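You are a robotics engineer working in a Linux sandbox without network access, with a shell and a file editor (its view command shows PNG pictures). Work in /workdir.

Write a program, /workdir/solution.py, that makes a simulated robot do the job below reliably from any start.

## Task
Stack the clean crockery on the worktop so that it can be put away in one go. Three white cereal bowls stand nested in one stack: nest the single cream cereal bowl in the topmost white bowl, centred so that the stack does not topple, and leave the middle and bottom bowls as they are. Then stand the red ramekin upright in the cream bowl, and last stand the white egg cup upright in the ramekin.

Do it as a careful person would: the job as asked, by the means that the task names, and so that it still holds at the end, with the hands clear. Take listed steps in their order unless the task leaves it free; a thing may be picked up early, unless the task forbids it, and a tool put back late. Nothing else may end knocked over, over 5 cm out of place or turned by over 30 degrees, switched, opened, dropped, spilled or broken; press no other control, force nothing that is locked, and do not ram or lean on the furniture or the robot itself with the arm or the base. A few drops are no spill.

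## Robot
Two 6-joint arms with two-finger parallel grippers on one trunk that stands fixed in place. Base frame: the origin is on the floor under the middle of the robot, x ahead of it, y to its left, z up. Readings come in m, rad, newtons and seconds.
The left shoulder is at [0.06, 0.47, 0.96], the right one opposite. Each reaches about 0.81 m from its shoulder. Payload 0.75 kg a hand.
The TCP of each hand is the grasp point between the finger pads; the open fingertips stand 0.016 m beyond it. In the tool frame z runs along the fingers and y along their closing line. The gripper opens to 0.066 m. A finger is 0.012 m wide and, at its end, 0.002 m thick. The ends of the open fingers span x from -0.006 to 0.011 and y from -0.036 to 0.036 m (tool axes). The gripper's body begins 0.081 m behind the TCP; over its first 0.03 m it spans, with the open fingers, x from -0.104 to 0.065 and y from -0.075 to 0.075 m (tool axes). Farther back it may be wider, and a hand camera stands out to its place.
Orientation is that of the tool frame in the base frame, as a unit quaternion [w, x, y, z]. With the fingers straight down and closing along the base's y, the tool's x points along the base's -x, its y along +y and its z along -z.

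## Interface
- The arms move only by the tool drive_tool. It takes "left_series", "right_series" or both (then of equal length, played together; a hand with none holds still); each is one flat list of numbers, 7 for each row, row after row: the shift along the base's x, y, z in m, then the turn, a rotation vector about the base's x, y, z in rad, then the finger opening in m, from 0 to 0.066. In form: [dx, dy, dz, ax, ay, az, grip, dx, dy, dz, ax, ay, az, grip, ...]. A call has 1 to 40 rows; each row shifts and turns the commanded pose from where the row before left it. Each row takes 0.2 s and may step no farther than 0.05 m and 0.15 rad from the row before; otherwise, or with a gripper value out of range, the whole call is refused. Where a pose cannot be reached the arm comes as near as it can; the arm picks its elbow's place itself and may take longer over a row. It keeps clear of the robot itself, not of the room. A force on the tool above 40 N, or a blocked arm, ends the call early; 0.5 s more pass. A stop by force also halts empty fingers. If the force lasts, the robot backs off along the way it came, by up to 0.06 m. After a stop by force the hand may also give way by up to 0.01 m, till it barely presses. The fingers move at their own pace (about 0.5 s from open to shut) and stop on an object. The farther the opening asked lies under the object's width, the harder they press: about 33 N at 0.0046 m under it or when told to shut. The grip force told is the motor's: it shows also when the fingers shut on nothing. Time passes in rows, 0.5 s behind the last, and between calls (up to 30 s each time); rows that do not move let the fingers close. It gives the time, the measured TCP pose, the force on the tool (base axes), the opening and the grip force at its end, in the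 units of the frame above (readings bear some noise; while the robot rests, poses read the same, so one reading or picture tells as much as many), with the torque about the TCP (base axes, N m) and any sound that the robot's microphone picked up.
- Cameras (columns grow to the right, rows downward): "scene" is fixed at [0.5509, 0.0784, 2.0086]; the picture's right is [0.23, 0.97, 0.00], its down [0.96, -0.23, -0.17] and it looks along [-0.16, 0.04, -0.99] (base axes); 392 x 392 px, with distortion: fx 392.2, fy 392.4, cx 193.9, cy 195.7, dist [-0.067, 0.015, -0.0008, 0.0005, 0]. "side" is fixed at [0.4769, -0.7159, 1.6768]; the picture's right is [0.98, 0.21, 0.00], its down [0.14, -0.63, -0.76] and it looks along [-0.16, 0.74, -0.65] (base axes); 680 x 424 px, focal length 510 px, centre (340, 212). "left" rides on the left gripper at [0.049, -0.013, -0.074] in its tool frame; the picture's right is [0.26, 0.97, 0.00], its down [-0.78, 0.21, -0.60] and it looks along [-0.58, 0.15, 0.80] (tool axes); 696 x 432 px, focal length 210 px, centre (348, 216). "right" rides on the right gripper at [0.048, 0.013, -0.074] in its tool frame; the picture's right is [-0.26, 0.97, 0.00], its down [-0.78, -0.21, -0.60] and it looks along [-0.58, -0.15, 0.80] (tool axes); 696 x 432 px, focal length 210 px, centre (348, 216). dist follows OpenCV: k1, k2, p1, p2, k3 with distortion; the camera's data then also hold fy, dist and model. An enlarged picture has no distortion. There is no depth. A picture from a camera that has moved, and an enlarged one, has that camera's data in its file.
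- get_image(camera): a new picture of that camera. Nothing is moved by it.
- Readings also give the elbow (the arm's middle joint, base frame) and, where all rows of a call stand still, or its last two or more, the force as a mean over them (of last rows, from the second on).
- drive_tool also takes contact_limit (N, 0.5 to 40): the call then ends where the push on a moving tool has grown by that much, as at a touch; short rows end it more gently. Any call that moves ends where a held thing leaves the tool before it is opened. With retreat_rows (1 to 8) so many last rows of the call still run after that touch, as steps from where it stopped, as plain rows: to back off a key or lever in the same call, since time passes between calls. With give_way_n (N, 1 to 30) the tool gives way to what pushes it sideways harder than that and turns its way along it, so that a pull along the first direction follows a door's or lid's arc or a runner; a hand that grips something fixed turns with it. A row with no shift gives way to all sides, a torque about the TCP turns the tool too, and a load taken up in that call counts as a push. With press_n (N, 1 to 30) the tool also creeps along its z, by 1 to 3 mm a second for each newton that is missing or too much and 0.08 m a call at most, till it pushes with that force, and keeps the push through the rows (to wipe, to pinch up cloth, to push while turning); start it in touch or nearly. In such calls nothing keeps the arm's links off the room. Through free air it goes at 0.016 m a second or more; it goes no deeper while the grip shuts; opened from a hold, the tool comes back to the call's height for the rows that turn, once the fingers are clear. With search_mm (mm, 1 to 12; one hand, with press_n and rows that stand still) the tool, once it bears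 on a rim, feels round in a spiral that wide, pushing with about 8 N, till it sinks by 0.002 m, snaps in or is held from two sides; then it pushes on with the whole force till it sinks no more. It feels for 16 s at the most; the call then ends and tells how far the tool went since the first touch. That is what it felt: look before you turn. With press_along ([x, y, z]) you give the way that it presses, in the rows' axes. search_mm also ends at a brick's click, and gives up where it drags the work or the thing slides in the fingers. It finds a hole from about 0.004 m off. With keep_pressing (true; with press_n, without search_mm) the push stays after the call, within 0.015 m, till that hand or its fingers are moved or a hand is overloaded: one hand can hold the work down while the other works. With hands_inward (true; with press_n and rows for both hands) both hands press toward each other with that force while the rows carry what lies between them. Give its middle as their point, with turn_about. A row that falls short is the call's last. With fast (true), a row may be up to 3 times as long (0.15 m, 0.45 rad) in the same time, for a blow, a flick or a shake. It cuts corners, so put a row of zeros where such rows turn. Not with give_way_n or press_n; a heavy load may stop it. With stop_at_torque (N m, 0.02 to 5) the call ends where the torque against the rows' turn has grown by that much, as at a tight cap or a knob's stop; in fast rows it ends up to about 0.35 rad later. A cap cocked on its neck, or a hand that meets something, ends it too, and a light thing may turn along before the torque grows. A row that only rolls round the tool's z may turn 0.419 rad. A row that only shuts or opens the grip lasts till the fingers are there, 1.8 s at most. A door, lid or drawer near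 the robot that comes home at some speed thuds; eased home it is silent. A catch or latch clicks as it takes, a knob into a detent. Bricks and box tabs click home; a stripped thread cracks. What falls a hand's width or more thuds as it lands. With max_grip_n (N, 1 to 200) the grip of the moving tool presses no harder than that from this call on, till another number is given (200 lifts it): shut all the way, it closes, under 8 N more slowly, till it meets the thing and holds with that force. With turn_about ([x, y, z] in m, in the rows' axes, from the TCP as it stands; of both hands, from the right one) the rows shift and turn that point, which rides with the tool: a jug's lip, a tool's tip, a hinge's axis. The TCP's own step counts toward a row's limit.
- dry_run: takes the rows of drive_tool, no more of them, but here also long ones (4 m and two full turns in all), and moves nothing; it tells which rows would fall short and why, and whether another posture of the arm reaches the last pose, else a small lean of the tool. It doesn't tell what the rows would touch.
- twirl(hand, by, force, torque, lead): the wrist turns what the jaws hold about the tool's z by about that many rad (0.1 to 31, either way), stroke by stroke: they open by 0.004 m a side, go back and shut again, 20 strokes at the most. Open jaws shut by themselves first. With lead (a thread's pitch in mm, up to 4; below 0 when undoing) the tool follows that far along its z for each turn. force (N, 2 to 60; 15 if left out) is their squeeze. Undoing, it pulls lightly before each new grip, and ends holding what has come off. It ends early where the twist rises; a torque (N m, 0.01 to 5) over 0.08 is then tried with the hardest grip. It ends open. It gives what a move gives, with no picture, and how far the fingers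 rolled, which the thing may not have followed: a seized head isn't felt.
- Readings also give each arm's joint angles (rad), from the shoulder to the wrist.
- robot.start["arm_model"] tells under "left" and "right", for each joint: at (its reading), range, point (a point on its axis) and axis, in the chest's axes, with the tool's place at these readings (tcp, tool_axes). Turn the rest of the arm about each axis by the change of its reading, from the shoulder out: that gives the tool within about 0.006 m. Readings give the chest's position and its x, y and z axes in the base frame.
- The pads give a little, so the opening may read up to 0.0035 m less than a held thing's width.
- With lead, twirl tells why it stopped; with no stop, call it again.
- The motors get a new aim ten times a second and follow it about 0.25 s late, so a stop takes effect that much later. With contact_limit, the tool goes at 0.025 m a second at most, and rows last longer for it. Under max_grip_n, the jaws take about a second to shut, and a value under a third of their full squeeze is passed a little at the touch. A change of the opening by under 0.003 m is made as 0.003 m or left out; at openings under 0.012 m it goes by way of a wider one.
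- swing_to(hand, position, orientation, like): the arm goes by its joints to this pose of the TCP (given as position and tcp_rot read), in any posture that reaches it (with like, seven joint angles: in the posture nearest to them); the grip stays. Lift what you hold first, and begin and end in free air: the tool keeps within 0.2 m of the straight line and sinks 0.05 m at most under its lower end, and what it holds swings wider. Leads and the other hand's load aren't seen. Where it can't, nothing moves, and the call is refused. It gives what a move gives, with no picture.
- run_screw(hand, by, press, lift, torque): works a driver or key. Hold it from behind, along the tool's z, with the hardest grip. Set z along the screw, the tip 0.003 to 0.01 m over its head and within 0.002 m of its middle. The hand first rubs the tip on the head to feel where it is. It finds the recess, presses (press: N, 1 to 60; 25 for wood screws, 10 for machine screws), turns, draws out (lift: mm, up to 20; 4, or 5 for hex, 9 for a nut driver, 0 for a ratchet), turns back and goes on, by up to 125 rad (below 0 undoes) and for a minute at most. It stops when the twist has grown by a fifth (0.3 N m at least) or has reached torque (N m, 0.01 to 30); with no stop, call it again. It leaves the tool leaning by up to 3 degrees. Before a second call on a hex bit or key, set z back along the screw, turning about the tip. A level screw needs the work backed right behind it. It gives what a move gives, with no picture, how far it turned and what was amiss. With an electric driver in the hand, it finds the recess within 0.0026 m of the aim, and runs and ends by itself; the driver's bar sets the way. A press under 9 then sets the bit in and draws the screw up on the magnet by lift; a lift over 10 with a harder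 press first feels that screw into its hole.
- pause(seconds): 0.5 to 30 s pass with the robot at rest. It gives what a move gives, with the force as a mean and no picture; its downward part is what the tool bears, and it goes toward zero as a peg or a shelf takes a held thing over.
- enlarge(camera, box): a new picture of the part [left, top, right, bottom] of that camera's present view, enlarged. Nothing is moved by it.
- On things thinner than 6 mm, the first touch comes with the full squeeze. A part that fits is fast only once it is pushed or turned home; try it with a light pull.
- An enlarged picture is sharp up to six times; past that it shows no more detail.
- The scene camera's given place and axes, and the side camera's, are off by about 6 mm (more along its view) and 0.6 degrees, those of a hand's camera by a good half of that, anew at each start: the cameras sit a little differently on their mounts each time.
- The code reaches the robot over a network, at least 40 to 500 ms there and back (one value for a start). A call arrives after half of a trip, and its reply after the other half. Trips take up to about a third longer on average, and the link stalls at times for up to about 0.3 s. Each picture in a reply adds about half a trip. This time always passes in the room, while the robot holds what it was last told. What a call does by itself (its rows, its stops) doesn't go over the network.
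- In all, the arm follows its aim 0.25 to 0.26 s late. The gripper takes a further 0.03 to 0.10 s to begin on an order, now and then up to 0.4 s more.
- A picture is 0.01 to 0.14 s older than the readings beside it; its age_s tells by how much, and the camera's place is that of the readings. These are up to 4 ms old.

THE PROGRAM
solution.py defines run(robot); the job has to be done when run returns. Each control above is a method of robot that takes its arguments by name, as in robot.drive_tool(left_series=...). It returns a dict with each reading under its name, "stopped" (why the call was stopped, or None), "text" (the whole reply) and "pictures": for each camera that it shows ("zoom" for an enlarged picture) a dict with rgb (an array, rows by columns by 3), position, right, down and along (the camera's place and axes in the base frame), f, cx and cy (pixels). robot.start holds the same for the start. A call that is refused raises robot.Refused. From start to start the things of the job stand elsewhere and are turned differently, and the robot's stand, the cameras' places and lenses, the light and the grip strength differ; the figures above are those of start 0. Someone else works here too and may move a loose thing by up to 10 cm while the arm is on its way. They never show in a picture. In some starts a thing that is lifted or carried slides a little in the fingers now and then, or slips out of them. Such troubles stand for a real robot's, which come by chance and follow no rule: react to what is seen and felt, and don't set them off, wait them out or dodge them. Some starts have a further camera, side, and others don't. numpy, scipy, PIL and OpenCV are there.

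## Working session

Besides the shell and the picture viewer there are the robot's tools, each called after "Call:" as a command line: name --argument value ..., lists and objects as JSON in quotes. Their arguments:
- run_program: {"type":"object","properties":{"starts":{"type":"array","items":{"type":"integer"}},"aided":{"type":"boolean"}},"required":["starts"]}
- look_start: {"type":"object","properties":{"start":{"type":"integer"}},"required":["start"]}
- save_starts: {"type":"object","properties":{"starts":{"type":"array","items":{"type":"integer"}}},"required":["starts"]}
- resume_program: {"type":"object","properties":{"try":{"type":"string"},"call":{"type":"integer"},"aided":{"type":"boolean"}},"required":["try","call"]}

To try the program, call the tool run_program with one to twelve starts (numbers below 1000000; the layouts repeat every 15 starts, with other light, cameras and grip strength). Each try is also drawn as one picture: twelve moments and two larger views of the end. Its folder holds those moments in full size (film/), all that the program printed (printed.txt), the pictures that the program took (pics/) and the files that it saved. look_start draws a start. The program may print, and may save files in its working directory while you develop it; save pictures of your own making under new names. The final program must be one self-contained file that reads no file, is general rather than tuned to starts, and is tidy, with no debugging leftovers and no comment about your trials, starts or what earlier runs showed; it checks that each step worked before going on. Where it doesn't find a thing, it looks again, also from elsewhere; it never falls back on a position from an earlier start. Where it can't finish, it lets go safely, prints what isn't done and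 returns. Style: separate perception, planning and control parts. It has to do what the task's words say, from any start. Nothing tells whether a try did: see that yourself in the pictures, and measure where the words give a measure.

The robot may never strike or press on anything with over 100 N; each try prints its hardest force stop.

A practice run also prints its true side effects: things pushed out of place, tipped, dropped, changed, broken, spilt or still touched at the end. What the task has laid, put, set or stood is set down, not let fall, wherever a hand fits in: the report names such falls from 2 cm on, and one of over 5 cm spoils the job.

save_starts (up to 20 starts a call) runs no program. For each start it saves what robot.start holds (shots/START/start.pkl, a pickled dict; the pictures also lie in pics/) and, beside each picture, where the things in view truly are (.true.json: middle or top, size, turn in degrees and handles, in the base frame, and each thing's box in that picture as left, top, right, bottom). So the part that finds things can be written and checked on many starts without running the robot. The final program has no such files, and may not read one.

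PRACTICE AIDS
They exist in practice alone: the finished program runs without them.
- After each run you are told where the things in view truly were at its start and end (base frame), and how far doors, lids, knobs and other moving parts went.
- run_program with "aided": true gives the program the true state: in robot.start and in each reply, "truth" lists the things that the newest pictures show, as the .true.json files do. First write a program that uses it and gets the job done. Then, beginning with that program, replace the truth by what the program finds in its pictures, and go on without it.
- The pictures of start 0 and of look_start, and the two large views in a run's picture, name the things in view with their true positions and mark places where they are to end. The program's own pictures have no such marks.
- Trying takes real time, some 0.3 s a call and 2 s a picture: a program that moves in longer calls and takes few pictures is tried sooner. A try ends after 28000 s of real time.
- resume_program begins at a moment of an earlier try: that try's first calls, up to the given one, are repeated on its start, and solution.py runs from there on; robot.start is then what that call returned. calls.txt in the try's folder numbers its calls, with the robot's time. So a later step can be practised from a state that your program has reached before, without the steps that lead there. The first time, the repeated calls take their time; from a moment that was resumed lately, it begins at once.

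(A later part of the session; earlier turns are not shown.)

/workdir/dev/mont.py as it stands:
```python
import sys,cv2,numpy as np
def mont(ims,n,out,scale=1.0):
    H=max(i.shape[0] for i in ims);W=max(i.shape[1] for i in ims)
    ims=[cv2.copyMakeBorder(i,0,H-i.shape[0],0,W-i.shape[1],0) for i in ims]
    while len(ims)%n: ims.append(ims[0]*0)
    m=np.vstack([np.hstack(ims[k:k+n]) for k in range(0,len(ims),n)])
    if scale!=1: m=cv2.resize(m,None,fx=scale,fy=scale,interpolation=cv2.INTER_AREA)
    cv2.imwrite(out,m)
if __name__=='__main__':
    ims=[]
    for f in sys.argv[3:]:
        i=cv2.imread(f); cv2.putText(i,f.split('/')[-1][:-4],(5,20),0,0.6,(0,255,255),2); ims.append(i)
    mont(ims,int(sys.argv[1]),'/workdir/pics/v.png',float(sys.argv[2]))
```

```bash
cd /workdir; cat src/c_vision.py
```

```text
# ---------------------------------------------------------------- perception: fitting outlines

LIGHT_ON_DARK, RED_ON_LIGHT, ANY_CONTRAST, FAINT = range(4)


class View:
    """A picture and its camera. The camera's frame has x right, y down and z along the view."""

    def __init__(self, picture):
        self.rgb = np.asarray(picture["rgb"], np.float32)
        self.smooth = cv2.GaussianBlur(self.rgb, (0, 0), 0.8)
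        axes = np.column_stack([picture[k] for k in ("right", "down", "along")])
        self.pose = Pose(np.array(picture["position"], float), Rotation.from_matrix(axes).as_matrix())
        self.f = np.array([picture["f"], picture.get("fy", picture["f"])], float)
        self.centre = np.array([picture["cx"], picture["cy"]], float) - 0.5
        self.dist = np.array(picture.get("dist", np.zeros(5)), float)
        self.size = np.array(self.rgb.shape[1::-1])
        self.hidden = np.zeros(self.rgb.shape[:2], np.uint8)

    def pixels(self, points):
        """Where points of the camera's frame show."""
        xy = points[..., :2] / np.maximum(points[..., 2:], 0.004)
        if self.dist.any():
            k1, k2, p1, p2, k3 = self.dist[:5]
            x, y = np.clip(xy[..., 0], -1.2, 1.2), np.clip(xy[..., 1], -1.2, 1.2)
            r2 = x * x + y * y
            gain = 1 + r2 * (k1 + r2 * (k2 + r2 * k3))
            xy = np.stack([x * gain + 2 * p1 * x * y + p2 * (r2 + 2 * x * x),
                           y * gain + 2 * p2 * x * y + p1 * (r2 + 2 * y * y)], -1)
        return xy * self.f + self.centre

    def project(self, points):
        return self.pixels(self.pose.inward(points))

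    def shows(self, pixels):
        inside = np.all((pixels > 2) & (pixels < self.size - 3), axis=-1)
        at = np.clip(pixels + 0.5, 0, self.size - 1).astype(int)
        return inside & (self.hidden[at[..., 1], at[..., 0]] == 0)

    def sample(self, pixels, image=None):
        grid = pixels.reshape(len(pixels), -1, 2).astype(np.float32)
        image = self.smooth if image is None else image
        values = cv2.remap(image, grid, None, cv2.INTER_LINEAR, borderMode=cv2.BORDER_REPLICATE)
        return values.reshape(pixels.shape[:-1] + (-1,))

    def hide_fingers(self, mount, gap):
        for piece in (FINGER_BLADE, FINGER_ROOT, FINGER_BASE):
            for points in on_fingers(piece, gap):
                outline = np.clip(self.pixels(mount.inward(points)), -5000, 5000).astype(np.int32)
                cv2.fillConvexPoly(self.hidden, cv2.convexHull(outline), 1)
        self.hidden = cv2.dilate(self.hidden, np.ones((7, 7), np.uint8))


@dataclass
class Outline:
    """The visible edges of a thing, in its own frame."""
    points: np.ndarray
    normals: np.ndarray
    kinds: np.ndarray

    def where(self, keep):
        return Outline(self.points[keep], self.normals[keep], self.kinds[keep])


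def outline_of(name, camera, poses, spacing):
    """The edges that a camera sees of one thing among others, each with the contrast to be expected."""
    shape, pose = SHAPES[name], poses[name]
    eye = pose.inward(camera.p)
    points, normals = shape.contour(eye, spacing)
    seam = np.zeros(len(points), bool)
    if shape.red_to is not None:
        outer = (np.sum(points[:, :2] * normals[:, :2], axis=1) > 0) & (points[:, 2] < shape.height - 0.0003)
        ring = circle(*shape.red_to, int(2 * np.pi * shape.red_to[0] / spacing))
        inward = unit(np.cross(np.cross(UP, ring), eye - ring)) * -np.sign(eye[2] - shape.height)
        points, normals = np.r_[points[outer], ring], np.r_[normals[outer], inward]
        seam = np.arange(len(points)) >= outer.sum()
    world = pose.outward(points)
    steps = np.arange(0.002, 0.17, 0.002)[:, None]
    sight = unit(camera.p - world)[:, None]
    clear = np.ones(len(points), bool)
    backed = np.zeros(len(points), bool)
    for other, other_pose in poses.items():
        depth = SHAPES[other].distance(other_pose.inward(world[:, None] + sight * np.r_[steps, -steps]))
        clear &= depth[:, :len(steps)].min(1, initial=1) > -0.0002
        backed |= depth[:, len(steps):].min(1, initial=1) < -0.0004
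    kinds = np.where(seam | (backed & (shape.red_to is not None)), RED_ON_LIGHT, np.where(backed, ANY_CONTRAST, LIGHT_ON_DARK))
    return Outline(points, normals, kinds).where(clear)


def image_edges(view, points, normals):
    """Pixels and unit normals in the picture of edge points given in the camera's frame."""
    pixels = view.pixels(points)
    tangents = unit(np.cross(normals, points))
    along = unit(view.pixels(points + 1e-4 * tangents) - pixels)
    across = np.c_[along[:, 1], -along[:, 0]]
    outward = view.pixels(points + 1e-4 * normals) - pixels
    return pixels, across * np.sign(np.sum(across * outward, axis=1))[:, None]


def edge_strength(falls, levels, kinds):
    """How much of an edge (0 to 1) a fall of colour per pixel is, for the kind of edge expected."""
    kinds = kinds.reshape((-1,) + (1,) * (falls.ndim - 2))
    either = np.abs(falls.mean(-1)) + np.abs(falls[..., 0] - falls[..., 2]) / 3
    fall = np.select([kinds == LIGHT_ON_DARK, kinds == RED_ON_LIGHT, kinds == ANY_CONTRAST],
                     [falls[..., 0], -falls[..., 1], 2 * either], 4 * either)
    return np.maximum(fall, 0) / (np.maximum(fall, 0) + 3 + 0.06 * levels)


def find_edges(view, pixels, across, kinds, reach):
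    """For each point, the offset along its normal to the likeliest edge, and that edge's strength."""
    step = 0.5
    offsets = np.arange(-reach - 2 * step, reach + 2.5 * step, step)
    lines = pixels[:, None] + offsets[:, None] * across[:, None]
    aside = across[:, None, ::-1] * [1.2, -1.2]
    colours = (view.sample(lines) + view.sample(lines + aside) + view.sample(lines - aside)) / 3
    falls = (colours[:, :-2] - colours[:, 2:]) / (2 * step)
    offsets = offsets[1:-1]
    strength = edge_strength(falls, colours.mean((1, 2))[:, None], kinds) * view.shows(lines[:, 1:-1])
    before, middle, after = strength[:, :-2], strength[:, 1:-1], strength[:, 2:]
    peaks = middle * ((middle >= before) & (middle > after))
    best = np.argmax(peaks ** 2 * np.exp(-0.5 * (offsets[1:-1] / reach) ** 2), axis=1)
    rows = np.arange(len(best))
    a, b, c = before[rows, best], middle[rows, best], after[rows, best]
    fine = np.clip(0.5 * (a - c) / np.minimum(a - 2 * b + c, -1e-6), -0.5, 0.5)
    return offsets[best + 1] + step * fine, peaks[rows, best]


def best_shifts(view, points, normals, kinds, shifts, blur, count, costs=0.0):
    """Of many shifts of an outline (camera's frame), those few distinct ones that meet most edges."""
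    image = cv2.GaussianBlur(view.rgb, (0, 0), blur)
    slopes = [cv2.Sobel(image, cv2.CV_32F, *order, scale=-blur / 8) for order in ((1, 0), (0, 1))]
    across = image_edges(view, points, normals)[1]
    scores = []
    for batch in np.array_split(shifts, 1 + len(shifts) // 2000):
        pixels = view.pixels(points[:, None] + batch)
        falls = sum(view.sample(pixels, slope) * across[:, k, None, None] for k, slope in enumerate(slopes))
        strength = edge_strength(falls, view.sample(pixels, image).mean(-1), kinds)
        scores.append(np.where(view.shows(pixels), strength, 0.2).mean(0))
    scores = np.concatenate(scores) - costs
    centres = view.pixels(points.mean(0) + shifts)
    chosen = []
    while len(chosen) < count and scores.max() > -1:
        best = np.argmax(scores)
        chosen.append(shifts[best])
        scores[np.linalg.norm(centres - centres[best], axis=1) < 3 * blur] = -9
    return chosen


def nudged(pose, change, pivot):
    """The pose after a shift and a turn (six numbers) about a point."""
    rotation = turn(change[3:])
    return Pose(pivot + change[:3] + rotation @ (pose.p - pivot), rotation @ pose.R)


def change_between(pose, start, lever):
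    """The shift and turn about a point of the body (lever, in its frame) that lead from start to pose."""
    return np.r_[pose.outward(lever) - start.outward(lever), turn_vector(pose.R @ start.R.T)]


def doubt(shift, tilt, height=None):
    """Standard deviations of a pose: in m sideways and in height, and in degrees."""
    return np.array([shift, shift, shift if height is None else height] + [np.radians(tilt)] * 3)


CAMERA = "camera"


@dataclass
class Fit:
    """Poses of the camera and the things, and for each thing how well the picture bears it out."""
    poses: dict
    support: dict = field(default_factory=dict)
    seen: dict = field(default_factory=dict)
    offside: float = 0.0


class Fitter:
    """Adjusts the poses of a camera and of things till the things' outlines lie on a picture's edges.

    beliefs holds the expected pose of the camera and of each thing, doubts their standard deviations.
    A held thing moves with the camera."""
    EDGE_NOISE = 2.0

    def __init__(self, view, beliefs, doubts, held=None, camera_lever=np.zeros(3)):
        self.view, self.beliefs, self.doubts, self.held = view, beliefs, doubts, held
        self.levers = {name: SHAPES[name].height * UP for name in beliefs if name != CAMERA}
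        self.levers[CAMERA] = camera_lever

    def in_camera(self, poses, name):
        camera = self.beliefs[CAMERA] if name == self.held else poses[CAMERA]
        return camera.inverse() @ poses[name]

    def outline(self, poses, name, pitch=4.0):
        local = {n: self.in_camera(poses, n) for n in poses if n != CAMERA}
        distance = np.linalg.norm(local[name].outward(self.levers[name]))
        outline = outline_of(name, Pose(np.zeros(3)), local, max(pitch * distance / self.view.f[0], 0.0015))
        return outline.where(local[name].outward(outline.points)[:, 2] > 0.015)

    def measure(self, poses, name, outline, reach):
        local = self.in_camera(poses, name)
        points = local.outward(outline.points)
        pixels, across = image_edges(self.view, points, outline.normals @ local.R.T)
        keep = self.view.shows(pixels)
        if keep.sum() < 8:
            return None
        offsets, strength = find_edges(self.view, pixels[keep], across[keep], outline.kinds[keep], reach)
        return outline.where(keep), pixels[keep] + offsets[:, None] * across[keep], across[keep], offsets, strength

    def refine(self, poses, names, reaches):
        poses = dict(poses)
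        blocks = [CAMERA] + list(names)
        stiffness = 1 / np.concatenate([self.doubts[b] for b in blocks]) ** 2
        for reach in reaches:
            found = {name: self.measure(poses, name, self.outline(poses, name), reach) for name in names}
            for _ in range(3):
                drift = np.concatenate([change_between(poses[b], self.beliefs[b], self.levers[b]) for b in blocks])
                matrix, pull = np.diag(stiffness), -stiffness * drift
                for name, edges in found.items():
                    if edges is not None:
                        slopes, errors, weights = self.linearise(poses, name, edges, blocks, reach)
                        matrix += (slopes.T * weights) @ slopes
                        pull += (slopes.T * weights) @ errors
                for block, change in zip(blocks, np.linalg.solve(matrix, pull).reshape(-1, 6)):
                    poses[block] = nudged(poses[block], change, poses[block].outward(self.levers[block]))
        return poses

    def linearise(self, poses, name, edges, blocks, reach):
        outline, targets, across, _, strength = edges
        camera = self.beliefs[CAMERA] if name == self.held else poses[CAMERA]
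        world = poses[name].outward(outline.points)
        pixels = self.view.pixels(camera.inward(world))
        errors = np.sum((targets - pixels) * across, axis=1)
        slope = np.column_stack([np.sum((self.view.pixels(camera.inward(world + step)) - pixels) * across, axis=1)
                                 for step in 1e-5 * np.eye(3)]) / 1e-5
        slopes = np.zeros((len(world), len(blocks), 6))
        for block, sign in ((name, 1), (CAMERA, 0 if name == self.held else -1)):
            arm = world - poses[block].outward(self.levers[block])
            slopes[:, blocks.index(block)] = sign * np.c_[slope, np.cross(arm, slope)]
        trust = np.clip(strength / 0.6, 0, 1) ** 2 * np.where(outline.kinds == ANY_CONTRAST, 0.25, 1.0)
        weights = trust / (1 + (errors / (0.25 * reach)) ** 2) ** 2 / self.EDGE_NOISE ** 2
        return slopes.reshape(len(world), -1), errors, weights

    def judge(self, poses, names):
        fit = Fit(poses)
        for name in names:
            edges = self.measure(poses, name, self.outline(poses, name), 3.0)
            fit.support[name], fit.seen[name] = 0.0, 0.0
            if edges is not None:
                outline, _, _, offsets, strength = edges
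                weights = np.where(outline.kinds == ANY_CONTRAST, 0.25, 1.0)
                good = np.clip((strength - 0.15) / 0.25, 0, 1) * np.clip(2.2 - np.abs(offsets), 0, 1)
                fit.support[name], fit.seen[name] = float(good @ weights / weights.sum()), float(weights.sum())
        return fit

    def search(self, poses, name, moving, span):
        """Finds a thing that may lie up to span (m) from where it is expected, by moving it or the camera."""
        outline = self.outline(poses, name, pitch=6.0)
        local = self.in_camera(poses, name)
        points, normals = local.outward(outline.points), outline.normals @ local.R.T
        shown = self.view.shows(self.view.pixels(points))
        if shown.sum() < 8:
            return self.judge(poses, [name])
        near = np.linalg.norm(np.clip(self.view.pixels(points), 0, self.view.size) - self.view.pixels(points), axis=1) < 40
        middle = points[shown].mean(0)
        blur = 2.5
        step = 1.3 * blur * middle[2] / self.view.f[0]
        side = np.arange(-int(span / step), int(span / step) + 1) * step
        depth = np.linspace(-1, 1, 7) * min(0.6 * span, 0.02)
        sight = unit(middle)
        grid = np.stack(np.meshgrid(side, side, depth), -1).reshape(-1, 3)
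        shifts = grid[np.linalg.norm(grid, axis=1) <= span] @ turn_onto(UP, sight).T
        costs = 0.05 * np.sum(shifts ** 2, axis=1) / span ** 2
        fits = []
        for shift in best_shifts(self.view, points[near], normals[near], outline.kinds[near], shifts, blur, 3, costs):
            camera = self.beliefs[CAMERA] if name == self.held else poses[CAMERA]
            moved = poses[moving].shifted(camera.R @ shift * (-1 if moving == CAMERA else 1))
            fits.append(self.judge(self.refine({**poses, moving: moved}, [name], (9, 6, 4, 3)), [name]))
            if fits[-1].support[name] > 0.85:
                break
        return max(fits, key=lambda fit: fit.support[name] * fit.seen[name] / (fit.seen[name] + 10))


def finger_outline(mount, gap, nearest):
    """Points along the fingers' edges from the tips back to tool z = nearest, with normals, in the tool's frame."""
    points, tangents = [], []
    for edge in FINGER_EDGES:
        for corners in on_fingers(edge, gap):
            for a, b in zip(corners[:-1], corners[1:]):
                count = max(1, int(np.linalg.norm(b - a) / 0.0015))
                points.append(a + (np.arange(count)[:, None] + 0.5) / count * (b - a))
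                tangents.append(np.tile(unit(b - a), (count, 1)))
    points, tangents = np.concatenate(points), np.concatenate(tangents)
    keep = points[:, 2] > nearest
    return points[keep], unit(np.cross(tangents, points - mount.p))[keep]


def refine_mount(shots, nominal, mount, reaches):
    """Adjusts a hand camera's pose on its tool till the fingers' edges match. Returns it with the share that do."""
    stiffness = 1 / doubt(0.005, 0.4) ** 2
    for reach in reaches:
        matrix = np.diag(stiffness)
        pull = -stiffness * change_between(mount, nominal, np.zeros(3))
        matches = []
        for view, gap in shots:
            points, normals = finger_outline(mount, gap, -0.06)
            pixels, across = image_edges(view, mount.inward(points), normals @ mount.R)
            offsets, strength = find_edges(view, pixels, across, np.full(len(points), FAINT), reach)
            slopes = np.column_stack([
                np.sum((view.pixels(nudged(mount, step, mount.p).inward(points)) - pixels) * across, axis=1)
                for step in 1e-5 * np.eye(6)]) / 1e-5
            scale = 0.08 / np.linalg.norm(points - mount.p, axis=1)
            weights = (strength / (1 + (offsets / scale / (0.4 * reach)) ** 2) / scale / 1.5) ** 2
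            matrix += (slopes.T * weights) @ slopes
            pull += (slopes.T * weights) @ offsets
            matches.append((np.clip(strength / 0.5, 0, 1) * np.clip(2 - np.abs(offsets) / scale, 0, 1))[view.shows(pixels)])
        mount = nudged(mount, np.linalg.solve(matrix, pull), mount.p)
    return mount, float(np.concatenate(matches).mean())


def calibrate_mount(shots, nominal):
    """Where a hand's camera truly sits, from pictures of its empty fingers, given as (view, gap).
    The tips give the line of sight; the near parts of the fingers give the distance along it."""
    view, gap = shots[-1]

    def candidates(mount, nearest, shifts, count, costs=0.0):
        points, normals = finger_outline(mount, gap, nearest)
        found = best_shifts(view, mount.inward(points), normals @ mount.R, np.full(len(points), FAINT), shifts, 1.7, count, costs)
        return [mount.shifted(-mount.R @ shift) for shift in found]

    side, depth = np.arange(-0.012, 0.0121, 0.001), np.arange(-0.016, 0.0161, 0.002)
    box = np.stack(np.meshgrid(side, side, depth), -1).reshape(-1, 3)
    fits = []
    for rough in candidates(nominal, -0.02, box, 4, 0.02 * np.sum((box / [0.008, 0.008, 0.012]) ** 2, axis=1)):
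        rough = refine_mount(shots, nominal, rough, (9, 7, 5, 4))[0]
        line = np.arange(-0.008, 0.008, 0.0003)[:, None] * unit(rough.inward(0.016 * UP))
        fits += [refine_mount(shots, nominal, mount, (7, 6, 5, 4, 3, 3)) for mount in candidates(rough, -0.06, line, 1)]
    return max(fits, key=lambda fit: fit[1])
```

```bash
cd /workdir; cat src/d_survey.py; cat dev/lib.py dev/t5.py dev/base.py; cat solution.py | tail -80
```

```text
# ---------------------------------------------------------------- perception: finding things

class Plan_:
    pass


SEARCH_AREA = ((0.2, 0.85), (-0.7, 0.65))


def rim_places(view, name, foot, count):
    """The likeliest places of an upright thing whose foot is at that height, by the ring of its rim."""
    shape, cell = SHAPES[name], 0.0025
    xs, ys = (np.arange(low, high, cell) for low, high in SEARCH_AREA)
    grid = np.stack(np.meshgrid(xs, ys, [foot + shape.height], indexing="ij"), -1)[:, :, 0]
    pixels = view.project(grid)
    top = cv2.GaussianBlur(view.sample(pixels, view.rgb), (0, 0), 1.0)
    shown = view.shows(pixels) & (view.pose.inward(grid)[..., 2] > 0.03)
    slopes = np.gradient(top[..., 0])
    redness = np.clip((top[..., 0] - top[..., 1]) / (top[..., 0] + 20) - 0.2, 0, 0.15) / 0.15
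    score = np.zeros(shown.shape)
    ring = circle(shape.radius / cell, 0, 32)[:, :2]
    for offset in ring:
        fall = np.maximum(-(slopes[0] * offset[0] + slopes[1] * offset[1]) / np.linalg.norm(offset), 0)
        edge = fall / (fall + 4 + 0.08 * top[..., 0])
        if shape.red_to is not None:
            edge = (edge + cv2.dilate(redness, np.ones((3, 3)))) / 2
        score += ndimage.shift(edge * shown, -offset, order=1) / len(ring)
    peaks = np.argwhere((score == ndimage.maximum_filter(score, int(shape.radius / cell) * 2 + 1)) & (score > 0.12))
    peaks = sorted(peaks, key=lambda at: -score[tuple(at)])[:count]
    return [Pose(np.array([xs[i], ys[j], foot])) for i, j in peaks]


def colours_on(view, pose, radius, height):
    pixels = view.project(pose.outward(circle(radius, height, 48)))
    return view.sample(pixels[view.shows(pixels)][:, None])[:, 0] if view.shows(pixels).any() else np.zeros((1, 3))


def inside_colour(view, name, pose):
    shape = SHAPES[name]
    return np.median(colours_on(view, pose, 0.75 * shape.radius, shape.height), axis=0)


def warmth(colour):
    return (colour[..., 0] - colour[..., 2]) / (colour[..., 0] + colour[..., 2] + 10)


import sys,pickle,glob,time,json
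sys.path.insert(0,'/workdir/dev')
from mont import mont
exec(''.join(open(f).read() for f in sorted(glob.glob('/workdir/src/*.py'))))
np.set_printoptions(precision=1,suppress=True,linewidth=200)
def read_pose(r,h):
    q=r[h+'_tcp_rot']; return Pose(np.array(r[h+'_position']), Rotation.from_quat([q[1],q[2],q[3],q[0]]).as_matrix())
def truth_poses(things):
    T={}
    for t in things:
        if t['name']=='cereal bowl' and 'top' in t: T[STACK]=Pose(np.array(t['top'][:2]+[0.91]))
        elif 'foot_top_z' in t:
            n={'cereal bowl':BOWL}.get(t['name'],t['name'])
            if n in SHAPES and n not in T: T[n]=Pose(np.array(t['centre'][:2]+[t['foot_top_z'][0]]))
    return T
def draw(F,poses,names,s=1,text=''):
    v=np.clip(F.view.rgb[:,:,::-1],0,255).astype(np.uint8).copy()
    cs,_=cv2.findContours(F.view.hidden,cv2.RETR_LIST,cv2.CHAIN_APPROX_NONE); cv2.drawContours(v,cs,-1,(255,128,0),1)
    v=cv2.resize(v,None,fx=s,fy=s,interpolation=cv2.INTER_CUBIC)
    for n in names:
        o=F.outline(poses,n,6.0); u=F.view.pixels(F.in_camera(poses,n).outward(o.points)); k=F.view.shows(u)
        for p,kk in zip(u[k],o.kinds[k]): cv2.circle(v,tuple(((p+.5)*s*16-8).astype(int)),16,[(0,255,0),(255,255,0),(255,0,255)][kk],-1,cv2.LINE_AA,4)
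    cv2.putText(v,text,(5,20),0,0.6,(0,255,255),2)
    return v
from lib import *
for i in range(40):
    s=pickle.load(open(f'/workdir/shots/{i}/start.pkl','rb')); v=View(s['pictures']['scene'])
    T=truth_poses(json.load(open(f'/workdir/shots/{i}/pics/000_scene.true.json'))['things']); o=f'{i:2d} '
    for n in SHAPES:
        c=[]
        for p in rim_places(v,n,WORKTOP,6):
            F=Fitter(v,{CAMERA:v.pose,n:p},{CAMERA:doubt(1e-4,.01),n:doubt(0.01,0.2,0.002)})
            f=F.judge(F.refine(F.beliefs,[n],(4,3,2)),[n]); q=f.poses[n]
            hit=[m for m in T if np.linalg.norm((q.p-T[m].p)[:2])<0.035]
            col=inside_colour(v,n,q); bg=np.median(colours_on(v,q,SHAPES[n].radius+0.02,0.02),0)
            c.append((f.support[n],hit[0][0] if hit else '-',warmth(col),col.mean(),warmth(bg),bg.mean()))
        k=[x[1] for x in c].index(n[0]) if n[0] in [x[1] for x in c] else -1
        t=c[k]; rest=sorted([x for x in c if x[1]=='-'],reverse=True)[:1]
        o+=f'| {n[0]}{k} {t[0]:.2f} w{t[2]:.2f}'+(f' i{t[3]:.0f} b{t[4]:.2f},{t[5]:.0f}' if n==EGG_CUP else '')+''.join(f' ({x[0]:.2f}'+(f' w{x[2]:.2f} i{x[3]:.0f} b{x[4]:.2f},{x[5]:.0f})' if n==EGG_CUP else ')') for x in rest)
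    print(o)
import numpy as np, pickle, time
from scipy.spatial.transform import Rotation as Rot
def rv(v): return Rot.from_rotvec(v).as_matrix()
def pose(r,h):
    q=r[h+'_tcp_rot']; return np.array(r[h+'_position']), Rot.from_quat([q[1],q[2],q[3],q[0]]).as_matrix()
DOWN=np.diag([-1.,1,-1])
def ori(az,lean=0,roll=0):
    return rv([0,0,az])@rv([0,-lean,0])@DOWN@rv([0,0,roll])
class Rec:
    def __init__(s,robot): s.r=robot; s.log=[('start',{},s.strip(robot.start))]; s.start=robot.start; s.Refused=robot.Refused
    def strip(s,r):
        r=dict(r); r.pop('text',None); return r
    def __getattr__(s,n):
        def f(**k):
            r=getattr(s.r,n)(**k); s.log.append((n,k,s.strip(r))); return r
        return f
    def save(s): pickle.dump(s.log,open('log.pkl','wb'))
class Arm:
    def __init__(s,robot,h):
        s.robot=robot; s.h=h; s.p,s.R=pose(robot.start,h); s.g=0.066; s.r=robot.start
    def go(s,p=None,R=None,g=None,step=0.03,**k):
        p=s.p if p is None else np.array(p,float); R=s.R if R is None else R
        if g is not None: s.g=g
        d=p-s.p; w=Rot.from_matrix(R@s.R.T).as_rotvec()
        n=int(max(1,np.ceil(np.linalg.norm(d)/step),np.ceil(np.linalg.norm(w)/0.12)))
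        rows=[*(d/n),*(w/n),s.g]*n+[0]*6+[s.g]
        s.r=s.robot.drive_tool(**{s.h+'_series':[float(x) for x in rows]},**k); s.p,s.R=p,R
        pm,Rm=pose(s.r,s.h)
        print(s.h,'go',p.round(3),'err mm',((pm-p)*1e3).round(1),'deg',np.degrees(Rot.from_matrix(Rm@R.T).as_rotvec()).round(1),s.r['stopped'],'F',s.r[s.h+'_ft_force'],'gap',s.r[s.h+'_finger_gap'],s.r[s.h+'_finger_force'])
        return s.r
def proj(c,P):
    d=np.asarray(P)-c['position']; x=d@c['right']/(d@c['along']); y=d@c['down']/(d@c['along'])
    return np.stack([c['cx']+c['f']*x,c['cy']+c['f']*y],-1)
def zoom(robot,cam,P,rad):
    c=robot.start['pictures'][cam]; u=proj(c,P); r=rad*c['f']/((np.asarray(P)-c['position'])@c['along'])
    H,W=c['rgb'].shape[:2]
    return robot.enlarge(camera=cam,box=[int(max(0,u[0]-r)),int(max(0,u[1]-r)),int(min(W,u[0]+r)),int(min(H,u[1]+r))])
def truth(r):
    T={}
    for t in r['truth']:
        if t['name']=='cereal bowl' and 'top' in t: T['stack']=np.array(t['top'][:2]+[0.959])
        elif 'foot_top_z' in t and t['name'] not in T: T[t['name']]=np.array(t['centre'][:2]+[t['foot_top_z'][0]])
    return T
import numpy as np, pickle, time
from scipy.spatial.transform import Rotation as Rot
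def rv(v): return Rot.from_rotvec(v).as_matrix()
def pose(r,h):
    q=r[h+'_tcp_rot']; return np.array(r[h+'_position']), Rot.from_quat([q[1],q[2],q[3],q[0]]).as_matrix()
DOWN=np.diag([-1.,1,-1])
def ori(az,lean=0,roll=0):
    return rv([0,0,az])@rv([0,-lean,0])@DOWN@rv([0,0,roll])
class Rec:
    def __init__(s,robot): s.r=robot; s.log=[('start',{},s.strip(robot.start))]; s.start=robot.start; s.Refused=robot.Refused
    def strip(s,r):
        r=dict(r); r.pop('text',None); return r
    def __getattr__(s,n):
        def f(**k):
            r=getattr(s.r,n)(**k); s.log.append((n,k,s.strip(r))); return r
        return f
    def save(s): pickle.dump(s.log,open('log.pkl','wb'))
class Arm:
    def __init__(s,robot,h):
        s.robot=robot; s.h=h; s.p,s.R=pose(robot.start,h); s.g=0.066; s.r=robot.start
    def go(s,p=None,R=None,g=None,step=0.03,**k):
        p=s.p if p is None else np.array(p,float); R=s.R if R is None else R
        if g is not None: s.g=g
        d=p-s.p; w=Rot.from_matrix(R@s.R.T).as_rotvec()
        n=int(max(1,np.ceil(np.linalg.norm(d)/step),np.ceil(np.linalg.norm(w)/0.12)))
        rows=[*(d/n),*(w/n),s.g]*n+[0]*6+[s.g]
        s.r=s.robot.drive_tool(**{s.h+'_series':[float(x) for x in rows]},**k); s.p,s.R=p,R
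        pm,Rm=pose(s.r,s.h)
        print(s.h,'go',p.round(3),'err mm',((pm-p)*1e3).round(1),'deg',np.degrees(Rot.from_matrix(Rm@R.T).as_rotvec()).round(1),s.r['stopped'],'F',s.r[s.h+'_ft_force'],'gap',s.r[s.h+'_finger_gap'],s.r[s.h+'_finger_force'])
        return s.r
def proj(c,P):
    d=np.asarray(P)-c['position']; x=d@c['right']/(d@c['along']); y=d@c['down']/(d@c['along'])
    return np.stack([c['cx']+c['f']*x,c['cy']+c['f']*y],-1)
def zoom(robot,cam,P,rad):
    c=robot.start['pictures'][cam]; u=proj(c,P); r=rad*c['f']/((np.asarray(P)-c['position'])@c['along'])
    H,W=c['rgb'].shape[:2]
    return robot.enlarge(camera=cam,box=[int(max(0,u[0]-r)),int(max(0,u[1]-r)),int(min(W,u[0]+r)),int(min(H,u[1]+r))])
def truth(r):
    T={}
    for t in r['truth']:
        if t['name']=='cereal bowl' and 'top' in t: T['stack']=np.array(t['top'][:2]+[0.959])
        elif 'foot_top_z' in t and t['name'] not in T: T[t['name']]=np.array(t['centre'][:2]+[t['foot_top_z'][0]])
    return T
def run(robot):
    robot=Rec(robot); T=truth(robot.start); print(T)
    for k in T:
        zoom(robot,'side',T[k]+[0,0,0.02],0.1 if k in('stack','cereal bowl') else 0.06)
    A=Arm(robot,'right'); B=Arm(robot,'left')
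    # fingers
    A.go([0.36,-0.30,1.10],ori(0.5))
    for g in (0.066,0.04,0.02,0.0):
        A.go(g=g); A.go(); robot.get_image(camera='right')
        B.go(g=g); B.go(); robot.get_image(camera='left')
    A.go(g=0.03);B.go(g=0.066)
    for roll in (-1.2,-0.4,0.4,1.2):
        A.go([0.42,-0.25,1.10],ori(0.5,0.0,roll)); zoom(robot,'side',A.p+[0,0,0.05],0.13)
    A.go(g=0.066)
    # views of things
    S=np.array([0.06,-0.47])
    for k,back,up in (('ramekin',0.04,0.08),('egg cup',0.0,0.09),('stack',0.08,0.13)):
        d=T[k][:2]-S; az=np.arctan2(d[1],d[0]); u=np.array([np.cos(az),np.sin(az),0])
        for lean,roll in ((0.3,0),(0.7,0),(0.4,1.57),(0.4,-1.57)):
            A.go(T[k]-back*u+[0,0,up+0.04],ori(az,lean,roll)); robot.get_image(camera='right')
    A.go([0.3,-0.35,1.18],ori(0.5,0.3))
    S=np.array([0.06,0.47])
    for k,back,up in (('cereal bowl',0.07,0.08),('stack',0.08,0.13)):
        d=T[k][:2]-S; az=np.arctan2(d[1],d[0]); u=np.array([np.cos(az),np.sin(az),0])
        for lean,roll in ((0.3,0),(0.7,0),(0.4,1.57),(0.4,-1.57)):
            B.go(T[k]-back*u+[0,0,up+0.04],ori(az,lean,roll)); robot.get_image(camera='left')
    robot.save()
```

```bash
cd /workdir; python3 dev/mont.py 3 1.3 shots/5/pics/000_scene.png shots/6/pics/000_scene.png shots/10/pics/000_scene.png shots/13/pics/000_scene.png shots/17/pics/000_scene.png shots/18/pics/000_scene.png; cat dev/mont.py
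```

```text
import sys,cv2,numpy as np
def mont(ims,n,out,scale=1.0):
    H=max(i.shape[0] for i in ims);W=max(i.shape[1] for i in ims)
    ims=[cv2.copyMakeBorder(i,0,H-i.shape[0],0,W-i.shape[1],0) for i in ims]
    while len(ims)%n: ims.append(ims[0]*0)
    m=np.vstack([np.hstack(ims[k:k+n]) for k in range(0,len(ims),n)])
    if scale!=1: m=cv2.resize(m,None,fx=scale,fy=scale,interpolation=cv2.INTER_AREA)
    cv2.imwrite(out,m)
if __name__=='__main__':
    ims=[]
    for f in sys.argv[3:]:
        i=cv2.imread(f); cv2.putText(i,f.split('/')[-1][:-4],(5,20),0,0.6,(0,255,255),2); ims.append(i)
    mont(ims,int(sys.argv[1]),'/workdir/pics/v.png',float(sys.argv[2]))
```

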